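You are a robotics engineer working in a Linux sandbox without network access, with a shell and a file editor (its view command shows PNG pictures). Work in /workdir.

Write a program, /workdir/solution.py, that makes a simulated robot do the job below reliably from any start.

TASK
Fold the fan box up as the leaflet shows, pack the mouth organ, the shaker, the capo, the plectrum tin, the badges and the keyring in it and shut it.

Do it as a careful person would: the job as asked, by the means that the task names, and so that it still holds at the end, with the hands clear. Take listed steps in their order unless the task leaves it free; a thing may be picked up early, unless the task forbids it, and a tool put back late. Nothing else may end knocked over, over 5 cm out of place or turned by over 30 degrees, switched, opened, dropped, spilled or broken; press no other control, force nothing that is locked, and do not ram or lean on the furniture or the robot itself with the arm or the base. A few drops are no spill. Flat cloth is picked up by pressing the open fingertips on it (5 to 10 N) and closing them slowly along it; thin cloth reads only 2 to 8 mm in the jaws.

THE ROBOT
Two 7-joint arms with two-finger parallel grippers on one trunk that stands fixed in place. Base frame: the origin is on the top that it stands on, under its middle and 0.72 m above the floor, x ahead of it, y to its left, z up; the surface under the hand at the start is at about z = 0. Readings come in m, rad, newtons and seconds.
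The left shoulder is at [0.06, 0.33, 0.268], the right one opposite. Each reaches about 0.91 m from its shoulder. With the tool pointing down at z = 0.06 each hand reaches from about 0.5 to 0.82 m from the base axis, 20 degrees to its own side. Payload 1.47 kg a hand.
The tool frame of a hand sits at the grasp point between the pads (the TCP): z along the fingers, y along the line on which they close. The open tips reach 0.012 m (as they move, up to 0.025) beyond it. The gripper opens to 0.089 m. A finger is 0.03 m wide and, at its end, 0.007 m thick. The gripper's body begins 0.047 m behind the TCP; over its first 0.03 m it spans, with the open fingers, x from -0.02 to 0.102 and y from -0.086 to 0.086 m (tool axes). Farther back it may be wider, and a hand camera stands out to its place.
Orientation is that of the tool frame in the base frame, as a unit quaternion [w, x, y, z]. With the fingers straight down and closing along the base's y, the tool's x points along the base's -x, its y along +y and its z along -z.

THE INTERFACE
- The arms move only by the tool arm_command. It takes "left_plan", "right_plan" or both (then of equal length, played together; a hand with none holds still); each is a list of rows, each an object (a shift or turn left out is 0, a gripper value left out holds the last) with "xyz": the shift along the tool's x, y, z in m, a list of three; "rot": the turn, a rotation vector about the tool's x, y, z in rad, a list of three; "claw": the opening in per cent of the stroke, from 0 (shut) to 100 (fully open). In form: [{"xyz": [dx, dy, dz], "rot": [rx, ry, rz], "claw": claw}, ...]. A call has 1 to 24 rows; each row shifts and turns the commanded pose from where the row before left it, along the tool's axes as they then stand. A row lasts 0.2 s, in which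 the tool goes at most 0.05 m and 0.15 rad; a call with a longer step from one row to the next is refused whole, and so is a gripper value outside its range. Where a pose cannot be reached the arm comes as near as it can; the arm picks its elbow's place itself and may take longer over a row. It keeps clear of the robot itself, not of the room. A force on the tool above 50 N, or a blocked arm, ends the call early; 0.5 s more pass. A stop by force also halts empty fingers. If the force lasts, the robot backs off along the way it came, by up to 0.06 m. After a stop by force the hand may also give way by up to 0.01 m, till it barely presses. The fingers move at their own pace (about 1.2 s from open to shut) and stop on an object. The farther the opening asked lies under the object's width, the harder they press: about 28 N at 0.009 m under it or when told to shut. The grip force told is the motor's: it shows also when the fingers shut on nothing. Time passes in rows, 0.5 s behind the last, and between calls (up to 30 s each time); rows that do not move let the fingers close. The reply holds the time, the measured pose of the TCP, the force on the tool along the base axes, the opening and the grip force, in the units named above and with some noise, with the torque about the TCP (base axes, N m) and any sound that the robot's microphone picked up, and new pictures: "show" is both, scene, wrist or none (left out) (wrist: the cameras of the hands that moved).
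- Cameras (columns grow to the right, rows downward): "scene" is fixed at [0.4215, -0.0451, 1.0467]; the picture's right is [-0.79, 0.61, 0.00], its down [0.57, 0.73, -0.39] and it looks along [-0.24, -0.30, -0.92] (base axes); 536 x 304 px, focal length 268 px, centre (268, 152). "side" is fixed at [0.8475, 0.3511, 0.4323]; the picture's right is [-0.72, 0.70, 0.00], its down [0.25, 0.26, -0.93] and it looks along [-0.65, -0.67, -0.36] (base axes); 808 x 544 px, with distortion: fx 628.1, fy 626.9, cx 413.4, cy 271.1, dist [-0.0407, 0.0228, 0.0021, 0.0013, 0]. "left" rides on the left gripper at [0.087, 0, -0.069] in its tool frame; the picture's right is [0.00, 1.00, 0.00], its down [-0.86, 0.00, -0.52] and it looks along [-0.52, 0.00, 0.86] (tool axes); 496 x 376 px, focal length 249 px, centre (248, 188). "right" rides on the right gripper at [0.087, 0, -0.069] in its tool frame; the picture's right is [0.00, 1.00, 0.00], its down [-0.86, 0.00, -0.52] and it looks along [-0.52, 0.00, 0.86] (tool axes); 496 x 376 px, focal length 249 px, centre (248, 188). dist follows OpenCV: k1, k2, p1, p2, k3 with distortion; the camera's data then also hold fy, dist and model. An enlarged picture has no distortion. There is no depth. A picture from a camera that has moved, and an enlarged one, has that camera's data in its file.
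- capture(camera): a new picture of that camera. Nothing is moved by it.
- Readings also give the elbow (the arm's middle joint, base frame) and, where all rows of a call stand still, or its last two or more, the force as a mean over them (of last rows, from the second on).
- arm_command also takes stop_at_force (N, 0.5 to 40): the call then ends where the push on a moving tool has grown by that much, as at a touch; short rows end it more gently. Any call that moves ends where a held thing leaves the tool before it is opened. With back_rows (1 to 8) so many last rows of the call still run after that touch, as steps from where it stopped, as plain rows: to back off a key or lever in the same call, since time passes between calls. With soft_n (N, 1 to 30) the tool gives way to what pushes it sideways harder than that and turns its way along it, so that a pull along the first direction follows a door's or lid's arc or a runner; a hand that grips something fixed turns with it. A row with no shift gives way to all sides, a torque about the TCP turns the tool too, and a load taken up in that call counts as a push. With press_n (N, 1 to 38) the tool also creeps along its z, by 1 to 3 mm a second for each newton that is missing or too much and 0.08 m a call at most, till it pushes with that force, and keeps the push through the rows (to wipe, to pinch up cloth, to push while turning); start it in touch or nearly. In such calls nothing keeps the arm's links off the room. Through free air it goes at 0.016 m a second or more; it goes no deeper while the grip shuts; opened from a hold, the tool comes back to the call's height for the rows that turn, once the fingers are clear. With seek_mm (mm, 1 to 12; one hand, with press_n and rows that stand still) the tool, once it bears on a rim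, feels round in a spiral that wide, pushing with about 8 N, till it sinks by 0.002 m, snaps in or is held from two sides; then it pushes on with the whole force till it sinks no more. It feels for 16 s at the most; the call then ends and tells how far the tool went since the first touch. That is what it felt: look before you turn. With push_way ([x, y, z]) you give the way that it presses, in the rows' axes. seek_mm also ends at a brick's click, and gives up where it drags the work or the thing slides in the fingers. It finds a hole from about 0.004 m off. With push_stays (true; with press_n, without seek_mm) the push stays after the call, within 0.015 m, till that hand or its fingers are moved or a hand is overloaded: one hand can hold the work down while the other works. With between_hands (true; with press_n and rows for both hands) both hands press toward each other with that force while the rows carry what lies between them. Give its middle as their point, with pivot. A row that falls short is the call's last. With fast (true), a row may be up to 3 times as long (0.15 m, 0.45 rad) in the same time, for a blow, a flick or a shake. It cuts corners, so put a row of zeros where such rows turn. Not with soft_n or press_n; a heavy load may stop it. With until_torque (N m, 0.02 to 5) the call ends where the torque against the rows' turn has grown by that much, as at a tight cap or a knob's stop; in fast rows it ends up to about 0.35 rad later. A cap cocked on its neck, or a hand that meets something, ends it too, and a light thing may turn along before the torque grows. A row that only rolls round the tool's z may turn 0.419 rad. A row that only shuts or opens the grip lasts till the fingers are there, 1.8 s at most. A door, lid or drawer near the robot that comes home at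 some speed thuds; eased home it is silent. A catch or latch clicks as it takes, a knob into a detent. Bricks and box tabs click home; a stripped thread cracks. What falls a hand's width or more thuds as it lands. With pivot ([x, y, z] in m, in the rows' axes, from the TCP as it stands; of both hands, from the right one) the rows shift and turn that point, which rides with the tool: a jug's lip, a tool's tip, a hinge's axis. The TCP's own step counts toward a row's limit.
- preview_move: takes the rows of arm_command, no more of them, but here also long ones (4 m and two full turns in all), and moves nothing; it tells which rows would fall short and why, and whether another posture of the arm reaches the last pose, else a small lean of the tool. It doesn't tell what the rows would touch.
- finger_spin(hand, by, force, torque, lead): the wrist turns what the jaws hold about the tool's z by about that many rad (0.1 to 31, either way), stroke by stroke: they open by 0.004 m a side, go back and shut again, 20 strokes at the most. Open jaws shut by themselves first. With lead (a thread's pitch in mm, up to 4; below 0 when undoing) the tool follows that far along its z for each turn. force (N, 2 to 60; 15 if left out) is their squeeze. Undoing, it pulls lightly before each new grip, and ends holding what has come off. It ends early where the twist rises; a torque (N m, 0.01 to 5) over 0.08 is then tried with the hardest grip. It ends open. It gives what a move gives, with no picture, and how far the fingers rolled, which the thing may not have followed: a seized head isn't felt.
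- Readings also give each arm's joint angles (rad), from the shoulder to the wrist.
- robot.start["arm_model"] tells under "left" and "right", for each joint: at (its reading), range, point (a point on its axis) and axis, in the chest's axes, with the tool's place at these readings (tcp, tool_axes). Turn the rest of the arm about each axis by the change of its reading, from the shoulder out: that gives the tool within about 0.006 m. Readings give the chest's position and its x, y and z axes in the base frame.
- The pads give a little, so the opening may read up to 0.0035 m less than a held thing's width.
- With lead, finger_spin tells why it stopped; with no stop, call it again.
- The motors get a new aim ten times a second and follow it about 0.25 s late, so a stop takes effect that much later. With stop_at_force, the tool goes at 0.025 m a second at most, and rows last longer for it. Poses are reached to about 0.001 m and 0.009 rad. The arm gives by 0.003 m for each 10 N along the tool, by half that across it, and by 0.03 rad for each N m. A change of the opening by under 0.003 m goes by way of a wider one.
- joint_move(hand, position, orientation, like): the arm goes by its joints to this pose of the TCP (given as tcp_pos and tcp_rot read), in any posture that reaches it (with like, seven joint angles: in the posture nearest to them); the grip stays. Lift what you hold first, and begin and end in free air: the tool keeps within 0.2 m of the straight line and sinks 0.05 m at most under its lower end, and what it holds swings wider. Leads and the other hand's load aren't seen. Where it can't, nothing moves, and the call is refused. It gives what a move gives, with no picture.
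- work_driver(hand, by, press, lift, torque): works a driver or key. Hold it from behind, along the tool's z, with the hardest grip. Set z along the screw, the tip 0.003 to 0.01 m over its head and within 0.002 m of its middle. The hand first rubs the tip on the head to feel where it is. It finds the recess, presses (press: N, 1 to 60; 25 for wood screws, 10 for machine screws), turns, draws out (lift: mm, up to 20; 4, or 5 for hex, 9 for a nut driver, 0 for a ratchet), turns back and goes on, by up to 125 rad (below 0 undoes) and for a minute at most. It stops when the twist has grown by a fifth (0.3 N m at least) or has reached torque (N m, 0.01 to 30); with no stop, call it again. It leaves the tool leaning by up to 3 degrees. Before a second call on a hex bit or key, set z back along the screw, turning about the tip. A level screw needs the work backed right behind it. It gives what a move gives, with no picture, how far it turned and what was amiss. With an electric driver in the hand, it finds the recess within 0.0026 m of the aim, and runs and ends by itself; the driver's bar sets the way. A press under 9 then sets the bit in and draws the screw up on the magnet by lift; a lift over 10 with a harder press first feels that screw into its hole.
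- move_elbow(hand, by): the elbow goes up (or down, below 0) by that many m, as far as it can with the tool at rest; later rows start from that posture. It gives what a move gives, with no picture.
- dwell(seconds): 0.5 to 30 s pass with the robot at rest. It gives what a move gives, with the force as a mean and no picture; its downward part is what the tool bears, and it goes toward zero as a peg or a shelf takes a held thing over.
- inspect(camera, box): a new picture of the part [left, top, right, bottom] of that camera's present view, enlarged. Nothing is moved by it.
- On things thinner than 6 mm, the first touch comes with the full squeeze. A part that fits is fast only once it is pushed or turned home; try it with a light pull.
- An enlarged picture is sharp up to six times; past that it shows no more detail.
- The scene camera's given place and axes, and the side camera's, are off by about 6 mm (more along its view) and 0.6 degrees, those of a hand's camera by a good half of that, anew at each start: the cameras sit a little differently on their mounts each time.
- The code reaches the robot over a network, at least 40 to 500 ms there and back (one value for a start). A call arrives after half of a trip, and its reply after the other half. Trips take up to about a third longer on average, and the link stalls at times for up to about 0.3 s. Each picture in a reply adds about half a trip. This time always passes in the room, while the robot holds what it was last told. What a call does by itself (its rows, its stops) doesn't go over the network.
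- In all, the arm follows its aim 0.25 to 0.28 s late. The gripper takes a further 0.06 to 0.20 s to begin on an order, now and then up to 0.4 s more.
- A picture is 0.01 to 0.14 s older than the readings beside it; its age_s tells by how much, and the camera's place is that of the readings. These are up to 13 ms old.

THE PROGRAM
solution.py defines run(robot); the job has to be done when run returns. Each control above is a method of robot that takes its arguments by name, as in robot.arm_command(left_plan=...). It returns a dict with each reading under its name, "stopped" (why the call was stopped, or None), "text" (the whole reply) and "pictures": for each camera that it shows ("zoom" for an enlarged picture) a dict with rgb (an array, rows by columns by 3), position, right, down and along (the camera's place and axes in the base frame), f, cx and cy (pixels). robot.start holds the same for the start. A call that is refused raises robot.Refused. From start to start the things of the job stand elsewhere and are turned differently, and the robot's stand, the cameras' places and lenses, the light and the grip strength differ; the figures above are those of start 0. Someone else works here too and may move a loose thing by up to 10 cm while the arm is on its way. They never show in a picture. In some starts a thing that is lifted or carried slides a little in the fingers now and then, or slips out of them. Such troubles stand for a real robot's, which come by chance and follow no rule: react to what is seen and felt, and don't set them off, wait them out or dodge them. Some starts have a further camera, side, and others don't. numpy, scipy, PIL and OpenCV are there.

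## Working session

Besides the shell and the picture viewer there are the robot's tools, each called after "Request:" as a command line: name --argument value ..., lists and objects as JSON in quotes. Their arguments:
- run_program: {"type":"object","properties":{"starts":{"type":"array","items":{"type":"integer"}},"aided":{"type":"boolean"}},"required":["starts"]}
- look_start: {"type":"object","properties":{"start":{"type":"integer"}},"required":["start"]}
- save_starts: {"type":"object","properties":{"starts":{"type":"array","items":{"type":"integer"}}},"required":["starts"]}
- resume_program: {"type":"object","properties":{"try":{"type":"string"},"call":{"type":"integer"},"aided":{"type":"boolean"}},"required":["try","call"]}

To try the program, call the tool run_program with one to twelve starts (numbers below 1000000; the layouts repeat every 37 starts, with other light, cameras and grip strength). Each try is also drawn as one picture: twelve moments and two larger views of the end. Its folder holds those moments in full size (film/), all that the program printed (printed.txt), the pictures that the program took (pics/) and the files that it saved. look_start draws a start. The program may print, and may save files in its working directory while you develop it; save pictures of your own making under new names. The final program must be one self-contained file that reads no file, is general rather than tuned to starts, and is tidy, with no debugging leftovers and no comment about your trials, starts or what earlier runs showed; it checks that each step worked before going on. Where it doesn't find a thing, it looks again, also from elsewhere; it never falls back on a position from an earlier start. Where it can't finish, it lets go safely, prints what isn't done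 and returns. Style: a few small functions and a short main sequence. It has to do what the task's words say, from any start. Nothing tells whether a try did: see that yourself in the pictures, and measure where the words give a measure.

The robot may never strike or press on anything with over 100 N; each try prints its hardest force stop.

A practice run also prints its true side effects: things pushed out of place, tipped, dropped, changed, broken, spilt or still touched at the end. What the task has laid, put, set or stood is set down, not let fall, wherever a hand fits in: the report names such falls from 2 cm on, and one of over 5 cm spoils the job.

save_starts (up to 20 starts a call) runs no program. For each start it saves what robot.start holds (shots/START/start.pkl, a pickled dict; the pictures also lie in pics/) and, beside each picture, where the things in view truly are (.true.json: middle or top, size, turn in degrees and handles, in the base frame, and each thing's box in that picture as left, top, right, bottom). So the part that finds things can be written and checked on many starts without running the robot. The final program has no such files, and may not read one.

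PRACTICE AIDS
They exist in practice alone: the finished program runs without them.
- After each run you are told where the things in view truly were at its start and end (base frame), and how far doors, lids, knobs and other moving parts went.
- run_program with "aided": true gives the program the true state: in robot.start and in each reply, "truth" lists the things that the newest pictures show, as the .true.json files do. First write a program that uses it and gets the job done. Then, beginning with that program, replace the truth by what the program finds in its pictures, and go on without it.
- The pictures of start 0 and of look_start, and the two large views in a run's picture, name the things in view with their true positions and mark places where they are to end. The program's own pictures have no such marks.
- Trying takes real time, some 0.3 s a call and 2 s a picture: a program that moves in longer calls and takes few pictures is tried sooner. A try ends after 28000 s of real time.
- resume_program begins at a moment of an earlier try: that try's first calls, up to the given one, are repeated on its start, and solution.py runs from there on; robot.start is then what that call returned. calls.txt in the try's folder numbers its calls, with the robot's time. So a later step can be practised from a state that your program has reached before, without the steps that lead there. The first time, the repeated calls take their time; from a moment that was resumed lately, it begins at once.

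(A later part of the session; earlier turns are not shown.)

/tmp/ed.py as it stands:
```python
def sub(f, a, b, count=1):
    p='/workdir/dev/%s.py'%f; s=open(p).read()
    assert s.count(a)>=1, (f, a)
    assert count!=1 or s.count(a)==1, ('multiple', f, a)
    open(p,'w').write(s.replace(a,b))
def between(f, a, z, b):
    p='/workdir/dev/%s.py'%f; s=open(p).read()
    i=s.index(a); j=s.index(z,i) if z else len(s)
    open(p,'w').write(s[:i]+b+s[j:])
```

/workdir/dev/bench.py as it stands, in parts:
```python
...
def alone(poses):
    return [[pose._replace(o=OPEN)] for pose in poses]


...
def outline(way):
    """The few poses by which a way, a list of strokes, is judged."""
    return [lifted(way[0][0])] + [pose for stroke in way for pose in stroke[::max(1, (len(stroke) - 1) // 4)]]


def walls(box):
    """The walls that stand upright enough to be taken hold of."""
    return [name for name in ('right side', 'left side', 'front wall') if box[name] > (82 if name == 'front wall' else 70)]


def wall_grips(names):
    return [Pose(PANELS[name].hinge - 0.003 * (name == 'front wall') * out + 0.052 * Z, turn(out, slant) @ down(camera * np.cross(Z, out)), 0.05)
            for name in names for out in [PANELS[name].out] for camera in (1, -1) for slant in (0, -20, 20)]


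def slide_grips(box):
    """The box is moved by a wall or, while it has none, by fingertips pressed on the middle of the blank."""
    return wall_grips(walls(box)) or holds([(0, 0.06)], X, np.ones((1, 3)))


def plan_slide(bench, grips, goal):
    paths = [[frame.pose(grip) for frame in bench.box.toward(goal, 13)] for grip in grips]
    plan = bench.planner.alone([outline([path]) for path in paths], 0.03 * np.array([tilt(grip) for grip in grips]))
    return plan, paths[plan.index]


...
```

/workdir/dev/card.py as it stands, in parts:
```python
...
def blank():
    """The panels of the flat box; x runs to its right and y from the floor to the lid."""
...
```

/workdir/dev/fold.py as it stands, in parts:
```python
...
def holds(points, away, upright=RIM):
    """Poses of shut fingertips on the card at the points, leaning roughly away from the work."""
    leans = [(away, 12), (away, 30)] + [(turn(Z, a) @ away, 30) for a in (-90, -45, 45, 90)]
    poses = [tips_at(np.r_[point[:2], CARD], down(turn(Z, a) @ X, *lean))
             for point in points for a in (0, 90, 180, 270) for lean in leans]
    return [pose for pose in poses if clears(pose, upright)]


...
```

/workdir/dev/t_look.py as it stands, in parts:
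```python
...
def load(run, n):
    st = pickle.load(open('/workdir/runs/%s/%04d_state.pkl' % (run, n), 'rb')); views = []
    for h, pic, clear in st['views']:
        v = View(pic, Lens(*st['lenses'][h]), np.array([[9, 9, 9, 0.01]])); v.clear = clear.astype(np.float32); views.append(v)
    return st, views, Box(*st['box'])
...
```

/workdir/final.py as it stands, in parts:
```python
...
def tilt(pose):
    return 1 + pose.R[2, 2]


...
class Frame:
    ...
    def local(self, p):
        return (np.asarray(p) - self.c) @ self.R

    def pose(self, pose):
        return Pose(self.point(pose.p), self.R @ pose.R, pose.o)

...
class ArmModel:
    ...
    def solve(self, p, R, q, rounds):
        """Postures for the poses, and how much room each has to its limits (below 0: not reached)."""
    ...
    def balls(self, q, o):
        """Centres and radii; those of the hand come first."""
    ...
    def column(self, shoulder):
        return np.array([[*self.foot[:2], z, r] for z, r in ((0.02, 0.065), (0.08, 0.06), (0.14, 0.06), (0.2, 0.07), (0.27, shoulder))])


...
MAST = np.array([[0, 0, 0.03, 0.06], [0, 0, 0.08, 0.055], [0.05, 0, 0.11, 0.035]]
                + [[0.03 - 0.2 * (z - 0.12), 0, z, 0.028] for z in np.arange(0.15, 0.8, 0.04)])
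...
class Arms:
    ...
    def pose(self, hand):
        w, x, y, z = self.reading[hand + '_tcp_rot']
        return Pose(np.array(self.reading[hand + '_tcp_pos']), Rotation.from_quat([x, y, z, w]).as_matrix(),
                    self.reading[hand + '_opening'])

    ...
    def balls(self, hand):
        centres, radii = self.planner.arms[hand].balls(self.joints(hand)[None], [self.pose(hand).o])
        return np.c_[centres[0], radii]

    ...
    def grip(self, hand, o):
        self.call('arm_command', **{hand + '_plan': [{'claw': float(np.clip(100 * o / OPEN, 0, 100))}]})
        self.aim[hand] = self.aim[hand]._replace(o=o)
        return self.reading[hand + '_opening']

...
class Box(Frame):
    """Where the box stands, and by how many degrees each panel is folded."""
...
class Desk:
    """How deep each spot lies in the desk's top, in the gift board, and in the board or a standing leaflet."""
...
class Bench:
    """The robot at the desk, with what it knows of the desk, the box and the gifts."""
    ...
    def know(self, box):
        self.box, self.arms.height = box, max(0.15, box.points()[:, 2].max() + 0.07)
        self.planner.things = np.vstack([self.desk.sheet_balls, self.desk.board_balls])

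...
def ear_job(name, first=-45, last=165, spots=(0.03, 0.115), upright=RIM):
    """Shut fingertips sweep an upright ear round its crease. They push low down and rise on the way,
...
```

```bash
cd /workdir && cat dev/pack.py dev/shut.py dev/main.py; cat dev/trace.py; cat dev/t_seq.py; cat /tmp/t2.py; cat build.sh show.sh
```

```text
# ---------------------------------------------------------------- packing

def bottom_at(bench, point):
    """The height of what a thing at this point lies on."""
    on_card = cdist([point[:2]], bench.box.points()[:, :2]).min() < 0.012
    return BOARD[2] if bench.desk.depth(bench.desk.board, point) > 0 else CARD * on_card


def spot(bench, view, item, near, reach):
    """Notes where the view shows the item, if it does."""
    score, place = find_item(view, item, near, reach, bottom_at(bench, near))
    if score > 0.5:
        bench.places[item] = place
    return score > 0.5


def seek(bench, item):
    """Looks for the item on the board, in the box and between the two."""
    board, box = bench.desk.middle_of_board, bench.box.c
    for target in (board, box, (board + box) / 2, board + 0.1 * X, board - 0.1 * Y, board + 0.1 * Y, bench.box.point(0.2 * Y)):
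        view = bench.view_from_above(target, bench.arms.height + 0.08)
        for other in ITEMS:
            if other not in bench.places:
                spot(bench, view, other, target, 0.2)
        if item in bench.places:
            return
    raise Trouble('the %s is not to be seen' % item.name)


def slot_of(item, frame, flip=0):
    return Frame(*frame.point([*item.slot[:2], 0])[:2], frame.yaw + item.slot[2] + flip)


def is_packed(bench, item):
    if item not in bench.places:
        return False
    place, slot = bench.places[item], slot_of(item, bench.box)
    askew = abs(sin(place.yaw - slot.yaw)) * (item.size[0] - item.size[1])
    return np.linalg.norm(place.c - slot.c) + askew / 2 < 0.012


def carry(take, put, z=0.095):
    """From above one pose to above the other, in an arc round the nearer arm's foot."""
    first, last, foot = lifted(take, z), lifted(put, z), np.array([0.06, 0.33 * np.sign(take.p[1]), z])
    (r0, a0), (r1, a1) = ((np.linalg.norm(d), np.degrees(np.arctan2(d[1], d[0]))) for d in (first.p - foot, last.p - foot))
    w = rotvec(put.R @ take.R.T)
    return [Pose(foot + (r0 + (r1 - r0) * t) * (turn(Z, a0 + (a1 - a0) * t) @ X), Rotation.from_rotvec(w * t).as_matrix() @ take.R, None)
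            for t in np.linspace(0, 1, 7)]


def pack_ways(bench, item, frame):
    """Pairs of poses at which the item is taken and set down, and what speaks against each."""
    width, place = item.size[1], bench.places[item]
    upright = frame.point(bench.box.local([p for p in bench.box.points() if p[2] > 0.02]))
    grips = [tips_at(0.004 * Z, leaning(camera, slant, 0), width) for camera in (1, -1) for slant in (0, -15, 15, -30, 30)]
    places = [Frame(*place.c[:2], place.yaw + turned) for turned in ((0, 45, 90, 135) if item.size[0] == width else (0,))]
    ways = [(at.pose(moved(grip, bottom_at(bench, place.c) * Z)), slot_of(item, frame, flip).pose(moved(grip, CARD * Z)))
            for at in places for grip in grips if grip.R[2, 0] > -0.3 for flip in (0, 180)]
    return ways, np.array([0.05 * tilt(put) + (not all(clears(lifted(put, z), upright) for z in (0, 0.07, 0.11, 0.15))) for _, put in ways])


def plan_pack(item, bench, frame):
    if item not in bench.places:
        return Plan(None, None, None, 1.0), None
    ways, costs = pack_ways(bench, item, frame)
    paths = [[pose._replace(o=item.size[1] + 0.016) for pose in [lifted(take), take, *carry(take, put), put]] for take, put in ways]
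    things, lid = bench.planner.things, [[*frame.point(p), 0.01] for p in bench.box.local(bench.box.points()[::3]) if p[2] > 0.06]
    bench.planner.things = np.vstack([bench.desk.sheet_balls, *lid])
    plan = bench.planner.alone(paths, costs)
    bench.planner.things = things
    return plan._replace(room=plan.room - (costs[plan.index] >= 1)), ways[plan.index]


def take_up(bench, item, plan, take):
    """Looks once more from close above the item and grips it; returns the poses for taking it and setting it down."""
    arms, hand, before, o = bench.arms, plan.hand, bench.places.pop(item), item.size[1] + 0.018
    arms.park(other_hand(hand))
    arms.over(plan, take._replace(o=OPEN))
    arms.go(hand, lifted(take)._replace(o=None))
    if not spot(bench, bench.picture(hand), item, before.c, 0.13) or np.linalg.norm(bench.places[item].c - before.c) > 0.02:
        raise Trouble('the %s has been moved' % item.name)
    bench.places[item] = Frame(*bench.places[item].c[:2], before.yaw + (bench.places[item].yaw - before.yaw + 90) % 180 - 90)
    take, put = pack_ways(bench, item, bench.box)[0][plan.index]
    arms.grip(hand, o)
    arms.go(hand, lifted(take, take.p[2] + 0.03)._replace(o=o))
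    arms.go(hand, take._replace(o=o), stop_at_force=6)
    del bench.places[item]
    if not 0.012 < arms.grip(hand, 0) < item.size[1] + 0.006:
        arms.grip(hand, o)
        raise Trouble('the fingers missed the %s' % item.name)
    return take, put


def pack(item, bench):
    arms = bench.arms
    if item not in bench.places:
        return seek(bench, item)
    plan, (take, _) = plan_pack(item, bench, bench.box)
    hand, (take, put) = plan.hand, take_up(bench, item, plan, take)
    try:
        arms.go(hand, carry(take, put) + [lifted(put, put.p[2] + 0.025)._replace(o=None)], carrying=True)
        arms.move(hand, moved(put, -0.002 * Z)._replace(o=None), carrying=True, stop_at_force=4)
    finally:
        arms.grip(hand, max(arms.pose(hand).o, item.size[1] - 0.002) + 0.008)
    arms.rise(hand)
    view = bench.picture(hand)
    bench.know(fit([view], bench.box, reaches=(8, 4, 2)))
    spot(bench, view, item, slot_of(item, bench.box).c, 0.05)


# ---------------------------------------------------------------- shutting

def tuck_ways():
    """Shut fingertips stand before the box while its lid is swung over. Then, astride the lid's front crease,
    one fingertip lowers the lid while the other tucks the flap in."""
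    def rear(wall, lid):
        return on_lid(wall, lid, 0, -0.018, CARD / 2)

    def astride(lid, flap):
        chord = rear(88, lid) - on_lid(88, lid, flap, 0.026, CARD / 2)
        return rear(88, lid), np.degrees(np.arctan2(chord[2], chord[1])), np.linalg.norm(chord)

    def way(camera, slant):
        stop = against(np.array([0, -0.0915, 0.025]), Y, leaning(camera, slant, 30), -0.002)
        strokes = [[finger_at(point, 1, leaning(camera, slant, lean), o) for point, lean, o in stroke] for stroke in (take, tuck, home)]
        return [[moved(stop, -0.025 * Y), stop], [moved(stop, 0.18 * Z - 0.025 * Y), lifted(strokes[0][0], 0.21)]] + strokes
    take = [astride(lid, flap) for lid, flap in ((54, 62), (64, 55))]
    tuck = [astride(lid, flap) for lid, flap in ((66, 62), (69, 75), (72, 90), (75, 102), (78, 102), (81, 98))]
    home = [(rear(89, lid), lean, 0.036) for lid, lean in ((82, 20), (85, 5), (91, 0))]
    return [way(camera, slant) for camera in (1, -1) for slant in (0, -15, 15)]


def swing_ways():
    """Shut fingertips swing the lid over from behind, and then stand behind the back wall."""
    steps = ((15, 0, 0.163), (28, 4, 0.163), (40, 7, 0.163), (52, 10, 0.158), (64, 12, 0.143), (76, 14, 0.125),
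             (86, 18, 0.108), (88, 30, 0.105), (88, 45, 0.105), (88, 60, 0.105))
    turns = [turn(Y, slant) @ down(camera, Y, 35) for camera in (X, -X, Y) for slant in (0, -15, 15, -30, 30)]
    return [[[Pose(on_lid(wall, lid, 0, s - 0.1731, 0.011) - R[:, 2] * tip(0), R, 0) for wall, lid, s in steps],
             [against(np.array([0, 0.0925, 0.03]), -Y, R)]] for R in turns]


def plan_shut(tucks, swings, bench, frame):
    costs = 0.03 * np.add.outer([tilt(way[-1][-1]) for way in tucks], [tilt(way[0][0]) for way in swings])
    return bench.planner.together([[frame.pose(pose) for pose in outline(way)] for way in tucks],
                                  [[frame.pose(pose) for pose in [lifted(swing[0]), *swing[::3], *stop]] for swing, stop in swings], costs, 2)


def shut(tucks, swings, bench):
    arms, back, (work, hold) = bench.arms, bench.box.R @ Y, plan_shut(tucks, swings, bench, bench.box)
    before, (up, over), take, tuck, home, swing, (stop,) = ([bench.box.pose(pose) for pose in stroke] for stroke in tucks[work.index] + swings[hold.index])
    bench.approach(work, before[0])
    arms.go(work.hand, before[1], step=0.006)
    bench.approach(hold, moved(swing[0], back * 0.03), other_holds=True)
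    arms.go(hold.hand, swing, step=0.015)
    arms.go(work.hand, [before[0], up, over], rest=4)
    arms.go(work.hand, take, step=0.015)
    arms.go(hold.hand, [moved(swing[-1], 0.12 * back), moved(stop, back * 0.025)])
    arms.go(hold.hand, stop, step=0.006, rest=2)
    for pose in tuck + home:
        arms.go(work.hand, pose, step=0.008, rest=2)
        if np.linalg.norm(arms.force(work.hand)) > 20:
            raise Trouble('the lid jams')
    arms.rise(work.hand)
    arms.shift(hold.hand, back * 0.02, step=0.006)


# ---------------------------------------------------------------- the job

def fold(name, job, act, least, choices=None):
    """The step that is done once the named panel stands at the least angle."""
    return Step(name, name, lambda bench, frame: bench.plan(job, frame), lambda bench: act(bench, job, name),
                lambda bench: bench.box[name] > least, choices or [angles(name, 0, 130)])


def flap(name, width, along, inside, least):
    ears = [ear for ear, panel in PANELS.items() if panel.parent == name]
    choices = [crossed(angles(name, 0, 130), [dict.fromkeys(ears, angle) for angle in (0, -20, -40)[:len(ears) + 1]])]
    return fold(name, scoop_job(name, width, along, inside, round_crease(0, 96, width - 0.008)), scoop, least, choices)


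def once_more(name, job, act, least):
    """The step in which a panel that has sprung back a little is pressed again."""
    return fold(name, job, act, least)._replace(done=lambda bench: name in bench.pressed and bench.box[name] > least)


def stages():
    """The steps in the leaflet's order; within a stage the order is free."""
    def both(panel):
        return ['right ' + panel, 'left ' + panel]
    rolls = [{'rim': rim, 'inner wall': inner} for rim, inner in ((0, 0), (15, 0), (50, 0), (45, 60), (85, 95))]
    fronts = [crossed(angles('front wall', 0, 96), rolls)]
    lids = crossed(angles('back wall', 0, 90, 10), crossed(angles('lid', 0, 90, 10), [{'flap': 45}]))
    backs = [lids + [{'back wall': 89, 'lid': 92, 'flap': angle} for angle in (60, 88)], angles('flap', 20, 110)]
    front = scoop_job('front wall', 0.1055, (0,), (0.15, 0.2), round_crease(0, 96, 0.098, 0.078), 0.085, 48)
    ways = tuck_ways(), swing_ways()
    return [[flap(name, 0.051, (-0.05, 0, 0.05), (0.115, 0.14), 80) for name in both('side')],
            *([fold(name, ear_job(name), fold_ear, 68, [angles(name, -50, 130)]) for name in both(ear)] for ear in ('front ear', 'back ear')),
            [fold('front wall', front, partial(scoop, newtons=14), 28, fronts)],
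            [fold('inner wall', curl_job(), curl, 0, fronts)._replace(done=lambda bench: bench.box['rim'] + bench.box['inner wall'] > 33)],
            [once_more(name, square_job(name), square, 80) for name in both('side')],
            [fold('front wall', lock_job(), lock, 0, fronts)._replace(
                name='tabs', done=lambda bench: bench.box.rolled() and bench.arms.heard.count('click') >= 2)],
            [once_more(name, ear_job(name, 65, 166, (0.01, 0.04), np.vstack([RIM, standing(LOCKED)])), press_ear, 80) for name in both('back ear')],
            [flap(name, 0.0425, (-0.014, 0.016, 0.046), (0.085, 0.115), 86) for name in both('wing')],
            [flap('flap', 0.0425, (-0.03, 0, 0.03), (0.115, 0.14), 28)],
            [fold('back wall', back_job(), raise_back, 18, backs)],
            *([Step(item.name, 'floor', partial(plan_pack, item), partial(pack, item), partial(is_packed, item=item), None)] for item in ITEMS),
            [Step('lid', 'floor', partial(plan_shut, *ways), partial(shut, *ways),
                  lambda bench: min(bench.box[name] for name in ('back wall', 'lid', 'flap')) > 78, backs)]]


def work_through(bench, stage, later):
    """Does a step of the stage, or makes room for one, and looks at what came of it, till all are done."""
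    trouble, unseen = 'the card does not stay', None
    for _ in range(6 + 3 * len(stage)):
        try:
            if unseen is not None:
                bench.look(unseen)
            rooms = sorted(((step.plan(bench, bench.box)[0].room, step) for step in stage if not step.done(bench)), key=lambda r: -r[0])
            if not rooms:
                return
            (room, step), unseen = rooms[0], ()
            if room > ROOM or not bench.make_room([step for _, step in rooms] + later, room):
                unseen = step.choices
                step.act(bench)
        except Trouble as error:
            trouble = error
    raise Trouble(trouble)


def run(robot):
    bench, todo = Bench(robot), stages()
    try:
        bench.survey()
        while todo:
            work_through(bench, todo[0], sum(todo[1:], []))
            todo.pop(0)
    except Trouble as trouble:
        print('Stopped, because %s. Not done: %s.' % (trouble, ', '.join(step.name for step in sum(todo, []))))
    for hand in HANDS:
        with suppress(Trouble):
            bench.arms.rise(hand)


# ================================================================ development overlay
import time as _time, pickle as _pickle, traceback as _tb
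from PIL import Image
np.set_printoptions(suppress=True, precision=4, linewidth=200)
_F, _B, TRUTH, _T0 = [], [], {}, _time.time()
SHORT = {n: ''.join(w[0] for w in n.split()) for n in NAMES}; SHORT.update({'lid': 'lid', 'flap': 'flap', 'rim': 'rim'})
TRUE_NAME = {'rim': 'wall top', 'flap': 'lid flap', 'left wing': 'left lid wing', 'right wing': 'right lid wing'}
def log(*a, loud=False):
    if not _F: _F.append(open('log.txt', 'w'))
    s = 't%4.0f n%3d ' % (_B[0].arms.reading['time'] if _B else 0, _N[0]) + ' '.join(str(x) for x in a)
    _F[0].write(s + '\n'); _F[0].flush()
    if loud: print(s[:150])
_N = [0]
def _wrap(owner, name, after=None, before=None):
    table = globals() if owner is None else None
    f = table[name] if table else getattr(owner, name)
    def g(*a, **k):
        if before: before(*a, **k)
        r = f(*a, **k)
        if after: after(r, *a, **k)
        return r
    table.__setitem__(name, g) if table else setattr(owner, name, g)
Frame.__repr__ = lambda f: '(%.4f, %.4f, %.1f)' % (f.c[0], f.c[1], f.yaw)
def _trouble(self, *a): Exception.__init__(self, *a); log('TROUBLE', *a, loud=True)
Trouble.__init__ = _trouble
_wrap(Bench, '__init__', after=lambda r, b, robot: _B.append(b))
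def _called(r, arms, control, **k):
    _N[0] += 1
    for t in r.get('truth') or []: TRUTH[t['name']] = dict(t, n=_N[0])
    for l in r['text'].split('\n'):
        if 'heard' in l or 'short' in l: log('     ', l[:200])
    if r.get('stopped'): log('      stopped', [x for x in k if 'plan' in x] or control, r['stopped'][:160])
    if control in ('arm_command', 'joint_move'):
        _C.append('n%d t%.0f %s %s ' % (_N[0], r['time'], control[:5], [x[0] + str(len(v)) for x, v in k.items() if 'plan' in x] or k['hand'][0]) + ' | '.join(
            '%s p%s F%s o%.4f' % (h[0], np.array(r[h + '_tcp_pos']), arms.force(h), r[h + '_opening']) for h in HANDS) + '\n')
        open('moves.txt', 'a').write(_C[-1])
_C = []
_wrap(Arms, 'call', after=_called)
_V, _D = [], []
def _pic(view, bench, hand): _V.append((_N[0], hand, view))
_wrap(Bench, 'picture', after=_pic)
def _overlay(view, box):
    im = view.picture['rgb'].copy(); m, k, px, n, off, c = seen_edges(view, box, 3)
    for p, o, cc in zip(px.round().astype(int), off, c): im[p[1], p[0]] = (255, 255, 0) if cc > 0.2 else (255, 0, 0)
    return im
def _known(r, bench, box):
    t = TRUTH.get('fan box'); fresh = lambda t: t and t['n'] > _N[0] - 3
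    s = ' '.join('%s=%.0f' % (SHORT[n], box[n]) + ('/%.0f' % tt['now'] if fresh(tt) else '') for n in NAMES[1:]
                 for tt in [TRUTH.get('fan box ' + TRUE_NAME.get(n, n))] if abs(box[n]) > 3 or fresh(tt) and abs(tt['now']) > 3)
    views = [v for n, h, v in _V[-2:] if n > _N[0] - 2]
    log('  box', box, 'agree %.2f' % agreement(views, box) if views else '', '' if not fresh(t) else 'err %s %.1f' % (((box.c - t['centre'])[:2] * 1000).round(1), (box.yaw - t['yaw'] + 180) % 360 - 180), s)
    if views: Image.fromarray(np.hstack([_overlay(v, box) for v in views])).save('%04d_look.jpg' % _N[0], quality=92)
    _pickle.dump(dict(box=(*box.c[:2], box.yaw, box.angles), lenses={h: tuple(l) for h, l in bench.lenses.items()}, desk=None if _D else _D.append(1) or bench.desk.__dict__, squared=bench.pressed, heard=bench.arms.heard,
                      places={i.name: (*p.c[:2], p.yaw) for i, p in bench.places.items()}, truth=TRUTH,
                      views=[(h, v.picture, v.clear.astype(np.float16)) for n, h, v in _V[-2:]]), open('%04d_state.pkl' % _N[0], 'wb'))
    del _V[:-2]
_wrap(Bench, 'know', after=_known)
def _planned(r, bench, job, *a):
    pass
def _reach(bench, job, *a):
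    w, h = bench.plan(job, bench.box); log('  plan', w.hand, w.index, h and h.index, 'room %.3f' % w.room)
_wrap(None, 'hold_and_reach', before=_reach)
_wrap(None, 'work_through', before=lambda b, stage, later: log('STAGE', [s.name for s in stage], 'real %.0f' % (_time.time() - _T0)))
_wrap(Bench, 'station', after=lambda r, b, steps, patience: log('  station', [s.name for s in steps], '%.3f' % r[0], r[1], 'real %.0f' % (_time.time() - _T0)))
_wrap(None, 'push_edge', after=lambda r, arms, hand, *a: log('    edge', r and round(r, 4), arms.force(hand)))
_wrap(None, 'find_item', after=lambda r, v, item, *a: log('    item', item.name, '%.2f' % r[0], r[1], TRUTH.get(item.name, {}).get('centre', ''), TRUTH.get(item.name, {}).get('yaw', '')))
_wrap(None, 'take_up', before=lambda b, item, plan, take: log('  take', item.name, plan.hand, plan.index, 'room %.3f' % plan.room))
_wrap(Bench, 'check', after=lambda r, b, hand, reach: log('    check %d %.2f' % (reach, agreement([_V[-1][2]], b.box, reach))))
_wrap(Arms, 'route', after=lambda r, arms, hand, q: len(r) != 1 and log('    route', hand, len(r)))
_run = run
def run(robot):
    try: _run(robot)
    except Exception: log(_tb.format_exc()); print(_tb.format_exc()[-600:])
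    log('END real %.0f' % (_time.time() - _T0), loud=True)
import pickle, json, glob, types, sys, time
exec(open('/workdir/final.py').read())
Frame.__repr__ = lambda f: '(%.3f, %.3f, %.0f)' % (f.c[0], f.c[1], f.yaw)
AFTER = {'right side': {'right side': 93, 'right front ear': -42, 'right back ear': -42}, 'left side': {'left side': 93, 'left front ear': -42, 'left back ear': -42},
  **{s + e: {s + e: 85} for s in ('right', 'left') for e in (' front ear', ' back ear')},
  'front wall': {'front wall': 42}, 'inner wall': {'front wall': 42, 'rim': 18, 'inner wall': 46}, 'tabs': {'front wall': 90, 'rim': 85, 'inner wall': 94},
  'right wing': {'right wing': 101}, 'left wing': {'left wing': 101}, 'flap': {'flap': 44}, 'back wall': {'back wall': 35, 'lid': 12}, 'lid': {'back wall': 88, 'lid': 93, 'flap': 87}}
def bench_of(n):
    st = pickle.load(open('/workdir/shots/%d/start.pkl' % n, 'rb'))
    d, b, truth = pickle.load(open('/tmp/desk%d.pkl' % n, 'rb'))
    bench = Bench(types.SimpleNamespace(start=st)); bench.desk = Desk.__new__(Desk); bench.desk.__dict__.update(d)
    bench.know(Box(*b))
    for it in ITEMS:
        t = truth.get(it.name)
        if t: bench.places[it] = Frame(*t['centre'][:2], t['yaw'])
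    return bench
def sequence(n):
    bench = bench_of(n); todo = stages(); out = ['start %d %s' % (n, bench.box)]; t00 = time.time(); slides = 0
    while todo:
        stage = list(todo.pop(0)); tries = 0
        while stage:
            rooms = sorted([(s.plan(bench, bench.box)[0].room, s) for s in stage], key=lambda r: -r[0]); room, step = rooms[0]
            goal = None
            if room <= ROOM:
                global slide
                got = []; slide = lambda b, g, goal: got.append(goal); t0 = time.time()
                try: bench.make_room([s for _, s in rooms] + sum(todo, []), room)
                except Trouble: got.append(0)
            if room > ROOM or not got:
                out.append('%s %.3f' % (step.name, room)); stage.remove(step)
                if not (step.name.endswith('side') and bench.box[step.name] > 0): bench.know(bench.box.folded(AFTER.get(step.name, {})))
            else:
                goal = got[0]
                out.append('\n   (%.3f) SLIDE %s %.0fs' % (room, goal, time.time() - t0)); tries += 1; slides += 1
                if not goal or tries > 3: out.append('FAIL ' + step.name); stage.remove(step); bench.know(bench.box.folded(AFTER.get(step.name, {})))
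                else: bench.know(bench.box.at(goal))
    print(' | '.join(out), '\n   slides', slides, 'time %.0f' % (time.time() - t00), flush=True)
if __name__ == '__main__':
    for n in sys.argv[1:]: sequence(int(n))
exec(open('/workdir/dev/t_seq.py').read().split("if __name__")[0])
st=pickle.load(open('/workdir/runs/057_start15/0028_state.pkl','rb'))
b=bench_of(15); print(b.box); b.desk.__dict__.update(st['desk']); b.know(Box(*st['box'])); print(b.box, b.leeway(b.box), len(b.desk.sheet_balls), b.desk.middle_of_board)
S=stages(); g=slide_grips(b.box)
for f in (Frame(.34,.04,177),Frame(.3,.08,177),Frame(.28,0,177),Frame(.28,.12,177),Frame(.24,.12,177)):
    print(f,b.leeway(f),[round(s.plan(b,f)[0].room,3) for s in S[0]], plan_slide(b,g,f)[0].room)
from PIL import Image
im=np.zeros(DESK.shape[:2]+(3,),np.uint8); im[b.desk.top>0]=(150,110,60); im[b.desk.taken>0]=(200,200,200)
for p in b.box.points(): i,j=((p-DESK[0,0])[:2]/CELL).round().astype(int); im[i,j]=(0,255,255)
for p in [(0,0),(.06,.33),(.06,-.33)]: i,j=((p-DESK[0,0,:2])/CELL).round().astype(int); cv2.circle(im,(int(j),int(i)),10,(255,0,0),1)
Image.fromarray(cv2.resize(im[::-1,::-1],None,fx=3,fy=3,interpolation=0)).save('/tmp/m.png')
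#!/bin/bash
cd /workdir; cat dev/core.py dev/card.py dev/see.py dev/desk.py dev/bench.py dev/fold.py dev/pack.py dev/shut.py dev/main.py > final.py; cat final.py "$@" > solution.py; python3 -m py_compile solution.py && wc -l final.py
#!/bin/bash
# show.sh RUN [from n] [to n]
grep -v "check\|route\|left the tool" /workdir/runs/$1/log.txt | awk -v a=${2:-0} -v b=${3:-99999} '{n=substr($0,8,4)+0} n>=a&&n<=b' | sed -E 's/ (rbe|lbe)=[0-9/]*//g; s/ fw=90[0-9/]* rim=85[0-9/]* iw=95[0-9/]* rs=90[0-9/]* rfe=90[0-9/]* ls=90[0-9/]* lfe=90[0-9/]*/ LOCKED/; s/ fw=(89|90) rim=8[0-9] iw=9[0-9]//; s/ (rs|ls|rfe|lfe)=90\b//g' | cut -c1-${W:-170}
```

```bash
cd /workdir && ls runs | tail -20; ./show.sh 057_start15 | head -50; nproc; free -g
```

```text
055_start10
055_start11
055_start15
055_start18
055_start2
055_start4
055_start8
056_start0
056_start11
056_start2
056_start8
057_start0
057_start11
057_start15
057_start2
057_start6
057_start8
058_start0
059_start0
060_start0
t  62 n 28   box (0.0663, 0.1579, 177.0) agree 0.94 err [-1.7 -0.1] -0.0 
t  62 n 28 STAGE ['right side', 'left side'] real 81
t  62 n 28   station ['right side', 'left side', 'right front ear'] 0.000 (0.3400, 0.0400, 177.0) real 96
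t  62 n 28   station ['right side'] 0.000 (0.3400, 0.0400, 177.0) real 100
t  62 n 28   plan left 1 7 room 0.012
t 106 n 39 TROUBLE the left arm finds no way
t 118 n 45   box (0.0663, 0.1565, 176.9) agree 0.93 err [-0.7  0.5] -0.1 
t 118 n 45   station ['left side', 'right side', 'right front ear'] 0.000 (0.3000, 0.0800, 176.9) real 164
t 118 n 45   station ['left side'] 0.000 (0.3000, 0.1200, 176.9) real 173
t 118 n 45   plan right 6 37 room 0.011
t 163 n 54       stopped ['left_plan'] stopped in row 13 (left hand): the force on the tool passed its limit at 51 N (the readings are from after the stop); the commanded
t 163 n 54 TROUBLE the left hand was stopped (stopped in row 13 (left hand): the force on the tool passed its limit at 51 N (the readings are from after the stop); the co
t 170 n 60   box (0.0664, 0.1565, 176.9) agree 0.93 err [-0.6  0.5] -0.1 ls=4/0
t 170 n 60   station ['left side', 'right side', 'right front ear'] 0.000 (0.3000, 0.0800, 176.9) real 237
t 170 n 60   station ['left side'] 0.000 (0.3000, 0.1200, 176.9) real 243
t 170 n 60   plan right 9 37 room 0.011
t 216 n 75 TROUBLE the left hand finds no hold on the card
t 223 n 81   box (0.0691, 0.1576, 176.8) agree 0.92 err [-0.9 -0.4] -0.2 ls=3/0
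t 223 n 81   station ['left side', 'right side', 'right front ear'] 0.000 (0.3400, 0.0400, 176.8) real 309
t 223 n 81   station ['left side'] 0.000 (0.2800, 0.0000, 176.8) real 316
t 223 n 81 TROUBLE there is no place at which the arms have room for the left side
t 247 n 85   box (0.0689, 0.1579, 176.8) agree 0.93 err [-1.1 -0.1] -0.2 ls=5/0
t 247 n 85   station ['left side', 'right side', 'right front ear'] 0.000 (0.3400, 0.0400, 176.8) real 355
t 247 n 85   station ['left side'] 0.000 (0.2800, 0.0000, 176.8) real 360
t 247 n 85 TROUBLE there is no place at which the arms have room for the left side
t 270 n 89   box (0.0689, 0.1579, 176.8) agree 0.93 err [-1.1 -0.1] -0.2 ls=5/0
t 270 n 89   station ['left side', 'right side', 'right front ear'] 0.000 (0.3400, 0.0400, 176.8) real 391
t 270 n 89   station ['left side'] 0.000 (0.2800, 0.0000, 176.8) real 396
t 270 n 89 TROUBLE there is no place at which the arms have room for the left side
t 290 n 93   box (0.0687, 0.1579, 176.9) agree 0.94 err [-1.3 -0.1] -0.1 ls=5/0
t 290 n 93   station ['left side', 'right side', 'right front ear'] 0.000 (0.3400, 0.0400, 176.9) real 425
t 290 n 93   station ['left side'] 0.000 (0.2800, 0.0000, 176.9) real 432
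t 290 n 93 TROUBLE there is no place at which the arms have room for the left side
t 312 n 97   box (0.0690, 0.1579, 176.8) agree 0.93 err [-1.  -0.1] -0.2 ls=4/0
t 312 n 97   station ['left side', 'right side', 'right front ear'] 0.000 (0.3400, 0.0400, 176.8) real 462
t 312 n 97   station ['left side'] 0.000 (0.2800, 0.0000, 176.8) real 466
t 312 n 97 TROUBLE there is no place at which the arms have room for the left side
t 330 n101   box (0.0685, 0.1578, 176.9) agree 0.94 err [-1.5 -0.2] -0.1 ls=4/0
t 330 n101   station ['left side', 'right side', 'right front ear'] 0.000 (0.3400, 0.0400, 176.9) real 492
t 330 n101   station ['left side'] 0.000 (0.2800, 0.0000, 176.9) real 499
t 330 n101 TROUBLE there is no place at which the arms have room for the left side
t 354 n105   box (0.0689, 0.1579, 176.8) agree 0.93 err [-1.1 -0.1] -0.2 ls=4/0
t 354 n105   station ['left side', 'right side', 'right front ear'] 0.000 (0.3400, 0.0400, 176.8) real 539
t 354 n105   station ['left side'] 0.000 (0.2800, 0.0000, 176.8) real 546
t 354 n105 TROUBLE there is no place at which the arms have room for the left side
t 382 n109   box (0.0685, 0.1579, 176.9) agree 0.94 err [-1.5 -0.1] -0.1 ls=4/0
t 382 n109 TROUBLE there is no place at which the arms have room for the left side
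t 382 n109 END real 568
2
               total        used        free      shared  buff/cache   available
Mem:               3           0           3           0           0           3
Swap:              0           0           0
```

```bash
cd /workdir && cat > /tmp/e.py <<'EOF'
exec(open('/tmp/ed.py').read())
sub('dev/bench.py', '''    """The box is moved by a wall or, while it has none, by fingertips pressed on the middle of the blank."""
    return wall_grips(walls(box)) or holds([(0, 0.06)], X, np.ones((1, 3)))
''', '''    """The box is moved by a wall or, while it has none, by fingertips pressed on the blank near its middle."""
    return wall_grips(walls(box)) or holds([(x, y) for x in (0, -0.06, 0.06) for y in (0.06, 0.0)], box.local(box.c + X), np.ones((1, 3)))
''')
sub('dev/bench.py', '''    plan = bench.planner.alone([outline([path]) for path in paths], 0.03 * np.array([tilt(grip) for grip in grips]))
''', '''    costs = np.array([0.03 * tilt(grip) + 0.1 * np.linalg.norm(grip.p - 0.06 * Y) * (grip.o == 0) for grip in grips])
    plan = bench.planner.alone([outline([path]) for path in paths], costs)
''')
EOF
python3 /tmp/e.py; ./build.sh; time python3 /tmp/t2.py
```

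```text
1549 final.py
(0.066, 0.158, 177)
(0.066, 0.158, 177) [ 0.07        0.08890698 -0.04541597] 252 [0.28  0.575 0.   ]
(0.340, 0.040, 177) [0.28999999 0.008      0.09832894] [np.float64(0.009), np.float64(-0.022)] -0.0004888053796943403
(0.300, 0.080, 177) [0.30499998 0.048      0.08460628] [np.float64(0.019), np.float64(0.017)] -0.0004888053796943403
(0.280, 0.000, 177) [0.285      0.068      0.02660118] [np.float64(0.003), np.float64(0.017)] -0.012241381724479923
(0.280, 0.120, 177) [0.285      0.068      0.04390953] [np.float64(0.027), np.float64(0.019)] -0.0004888053796943403
(0.240, 0.120, 177) [0.245      0.108      0.01422279] [np.float64(-0.001), np.float64(0.027)] -0.0004888053796943403Traceback (most recent call last):
  File "/tmp/e.py", line 2, in <module>
    sub('dev/bench.py', '''    """The box is moved by a wall or, while it has none, by fingertips pressed on the middle of the blank."""
    ~~~^^^^^^^^^^^^^^^^^^^^^^^^^^^^^^^^^^^^^^^^^^^^^^^^^^^^^^^^^^^^^^^^^^^^^^^^^^^^^^^^^^^^^^^^^^^^^^^^^^^^^^^^^^^^^^^^^^^^^^^^^^^^^^^^^
        return wall_grips(walls(box)) or holds([(0, 0.06)], X, np.ones((1, 3)))
        ^^^^^^^^^^^^^^^^^^^^^^^^^^^^^^^^^^^^^^^^^^^^^^^^^^^^^^^^^^^^^^^^^^^^^^^
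    ''', '''    """The box is moved by a wall or, while it has none, by fingertips pressed on the blank near its middle."""
    ^^^^^^^^^^^^^^^^^^^^^^^^^^^^^^^^^^^^^^^^^^^^^^^^^^^^^^^^^^^^^^^^^^^^^^^^^^^^^^^^^^^^^^^^^^^^^^^^^^^^^^^^^^^^^^^^^^^^^^^
        return wall_grips(walls(box)) or holds([(x, y) for x in (0, -0.06, 0.06) for y in (0.06, 0.0)], box.local(box.c + X), np.ones((1, 3)))
        ^^^^^^^^^^^^^^^^^^^^^^^^^^^^^^^^^^^^^^^^^^^^^^^^^^^^^^^^^^^^^^^^^^^^^^^^^^^^^^^^^^^^^^^^^^^^^^^^^^^^^^^^^^^^^^^^^^^^^^^^^^^^^^^^^^^^^^
    ''')
    ^^^^
  File "<string>", line 2, in sub
FileNotFoundError: [Errno 2] No such file or directory: '/workdir/dev/dev/bench.py.py'

real	0m4.867s
user	0m4.614s
sys	0m0.334s
```

```bash
cd /workdir && cat /tmp/ed.py; sed -i "s#'dev/bench.py'#'bench'#" /tmp/e.py; python3 /tmp/e.py; ./build.sh; time python3 /tmp/t2.py
```

```text
def sub(f, a, b, count=1):
    p='/workdir/dev/%s.py'%f; s=open(p).read()
    assert s.count(a)>=1, (f, a)
    assert count!=1 or s.count(a)==1, ('multiple', f, a)
    open(p,'w').write(s.replace(a,b))
def between(f, a, z, b):
    p='/workdir/dev/%s.py'%f; s=open(p).read()
    i=s.index(a); j=s.index(z,i) if z else len(s)
    open(p,'w').write(s[:i]+b+s[j:])
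1550 final.py
(0.066, 0.158, 177)
(0.066, 0.158, 177) [ 0.07        0.08890698 -0.04541597] 252 [0.28  0.575 0.   ]
(0.340, 0.040, 177) [0.28999999 0.008      0.09832894] [np.float64(0.009), np.float64(-0.022)] 0.04790259751956738
(0.300, 0.080, 177) [0.30499998 0.048      0.08460628] [np.float64(0.019), np.float64(0.017)] 0.04790259751956738
(0.280, 0.000, 177) [0.285      0.068      0.02660118] [np.float64(0.003), np.float64(0.017)] 0.04790259751956738
(0.280, 0.120, 177) [0.285      0.068      0.04390953] [np.float64(0.027), np.float64(0.019)] 0.04790259751956738
(0.240, 0.120, 177) [0.245      0.108      0.01422279] [np.float64(-0.001), np.float64(0.027)] 0.04790259751956738
real	0m7.043s
user	0m6.343s
sys	0m0.661s
```

```bash
cd /workdir && W=260 ./show.sh 057_start6 | grep -n "TROUBLE\|short\|stopped\|STAGE\|plan\|station" | head -60; grep -h "robot's body\|meet" runs/057_start6/*.txt | head -5 | cut -c1-600
```

```text
2:t  64 n 27 STAGE ['right side', 'left side'] real 80
3:t  64 n 27   plan right 6 37 room 0.044
6:t 145 n 68   plan left 5 9 room 0.037
9:t 219 n107 STAGE ['right front ear', 'left front ear'] real 267
10:t 219 n107   plan right 12 33 room 0.050
12:t 259 n127   plan right 2 17 room 0.020
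14:t 305 n147 STAGE ['right back ear', 'left back ear'] real 399
15:t 305 n147   plan left 5 40 room 0.051
17:t 346 n168   plan right 3 47 room 0.018
18:t 374 n181       right hand out of reach, approached as far as the arm can: row 8 (row 8: the arm would meet the robot's body; short by 0.004 m and 0.0 rad)
19:t 374 n181 TROUBLE the right hand was stopped (fell short)
21:t 382 n187   plan right 3 54 room 0.020
22:t 411 n201       right hand out of reach, approached as far as the arm can: row 9 (row 9: the arm would meet the robot's body; short by 0.007 m and 0.0 rad)
23:t 411 n201 TROUBLE the right hand was stopped (fell short)
25:t 420 n207   plan right 3 47 room 0.024
27:t 461 n229 STAGE ['front wall'] real 609
28:t 461 n229   plan right 0 12 room 0.044
31:t 519 n261 STAGE ['inner wall'] real 691
32:t 519 n261   plan left 2 None room 0.062
34:t 551 n276 STAGE ['right side', 'left side'] real 744
35:t 551 n276   plan left 0 None room 0.065
37:t 580 n289   plan right 0 None room 0.051
39:t 604 n303 STAGE ['tabs'] real 821
40:t 604 n303   plan right 0 19 room 0.025
43:t 678 n347   plan right 2 38 room 0.034
45:t 744 n387   plan right 1 26 room 0.027
47:t 814 n429   plan right 0 19 room 0.031
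49:t 884 n470   plan right 2 19 room 0.033
51:t 957 n513   plan right 1 32 room 0.025
53:t1028 n554   plan right 0 0 room 0.026
55:t1103 n596 TROUBLE the card does not stay
t 374 n181       right hand out of reach, approached as far as the arm can: row 8 (row 8: the arm would meet the robot's body; short by 0.004 m and 0.0 rad)
t 411 n201       right hand out of reach, approached as far as the arm can: row 9 (row 9: the arm would meet the robot's body; short by 0.007 m and 0.0 rad)
```

```bash
cd /workdir && ls keep/057 && cat > /tmp/t3.py <<'EOF'
import pickle, types, glob
exec(open('/workdir/keep/057/final.py').read())
st=pickle.load(open('/workdir/shots/6/start.pkl','rb'))
fs=sorted(glob.glob('/workdir/runs/057_start6/*_state.pkl'))
s0=pickle.load(open(fs[0],'rb')); s=pickle.load(open('/workdir/runs/057_start6/0168_state.pkl','rb'))
b=Bench(types.SimpleNamespace(start=st)); b.desk=Desk.__new__(Desk); b.desk.__dict__.update(s0['desk']); b.know(Box(*s['box']))
print(b.box.c,b.box.yaw)
for name in ('right back ear','left back ear'):
    job=ear_job(name); w,h=b.plan(job,b.box); print(name,w,h)
    if w.index!=3: continue
    path=[b.box.pose(p) for p in job.ways[w.index][0]]
    arm=b.planner.arms[w.hand]; q=w.q[None]
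    hp=b.box.pose(job.holds[h.index]); ha=b.planner.arms[h.hand]; qh,_=ha.solve(hp.p[None],hp.R[None],h.q[None],10); hc,hr=ha.balls(qh,[0])
    for p in path:
        q,room=arm.solve(p.p[None],p.R[None],q,10); c,r=arm.balls(q,[0])
        def mn(o,ro,n=None):
            d=cdist(c[0][:n],o)-ro-r[:n,None]; i,j=np.unravel_index(d.argmin(),d.shape); return '%.3f(%d,%d)'%(d.min(),i,j)
        own=arm.column(0.095); oc=ha.column(0.12)
        print(p.p.round(3),q.round(2),room.round(3),'mast',mn(MAST[:,:3],MAST[:,3]),'own',mn(own[:,:3],own[:,3],13),'ocol',mn(oc[:,:3],oc[:,3]),'other',mn(hc[0],hr))
EOF
python3 /tmp/t3.py; grep "n18[01]" runs/057_start6/moves.txt
```

```text
bench.py
card.py
core.py
desk.py
fold.py
main.py
pack.py
see.py
shut.py
trace.py
n181 t374 arm_c ['r24'] l p[0.3881 0.1251 0.0307] F[-2.1  1.  13.9] o0.0000 | r p[0.1307 0.2456 0.0401] F[-0.4  0.4  0.8] o0.0000Traceback (most recent call last):
  File "/tmp/t3.py", line 2, in <module>
    exec(open('/workdir/keep/057/final.py').read())
         ~~~~^^^^^^^^^^^^^^^^^^^^^^^^^^^^^^
FileNotFoundError: [Errno 2] No such file or directory: '/workdir/keep/057/final.py'
```

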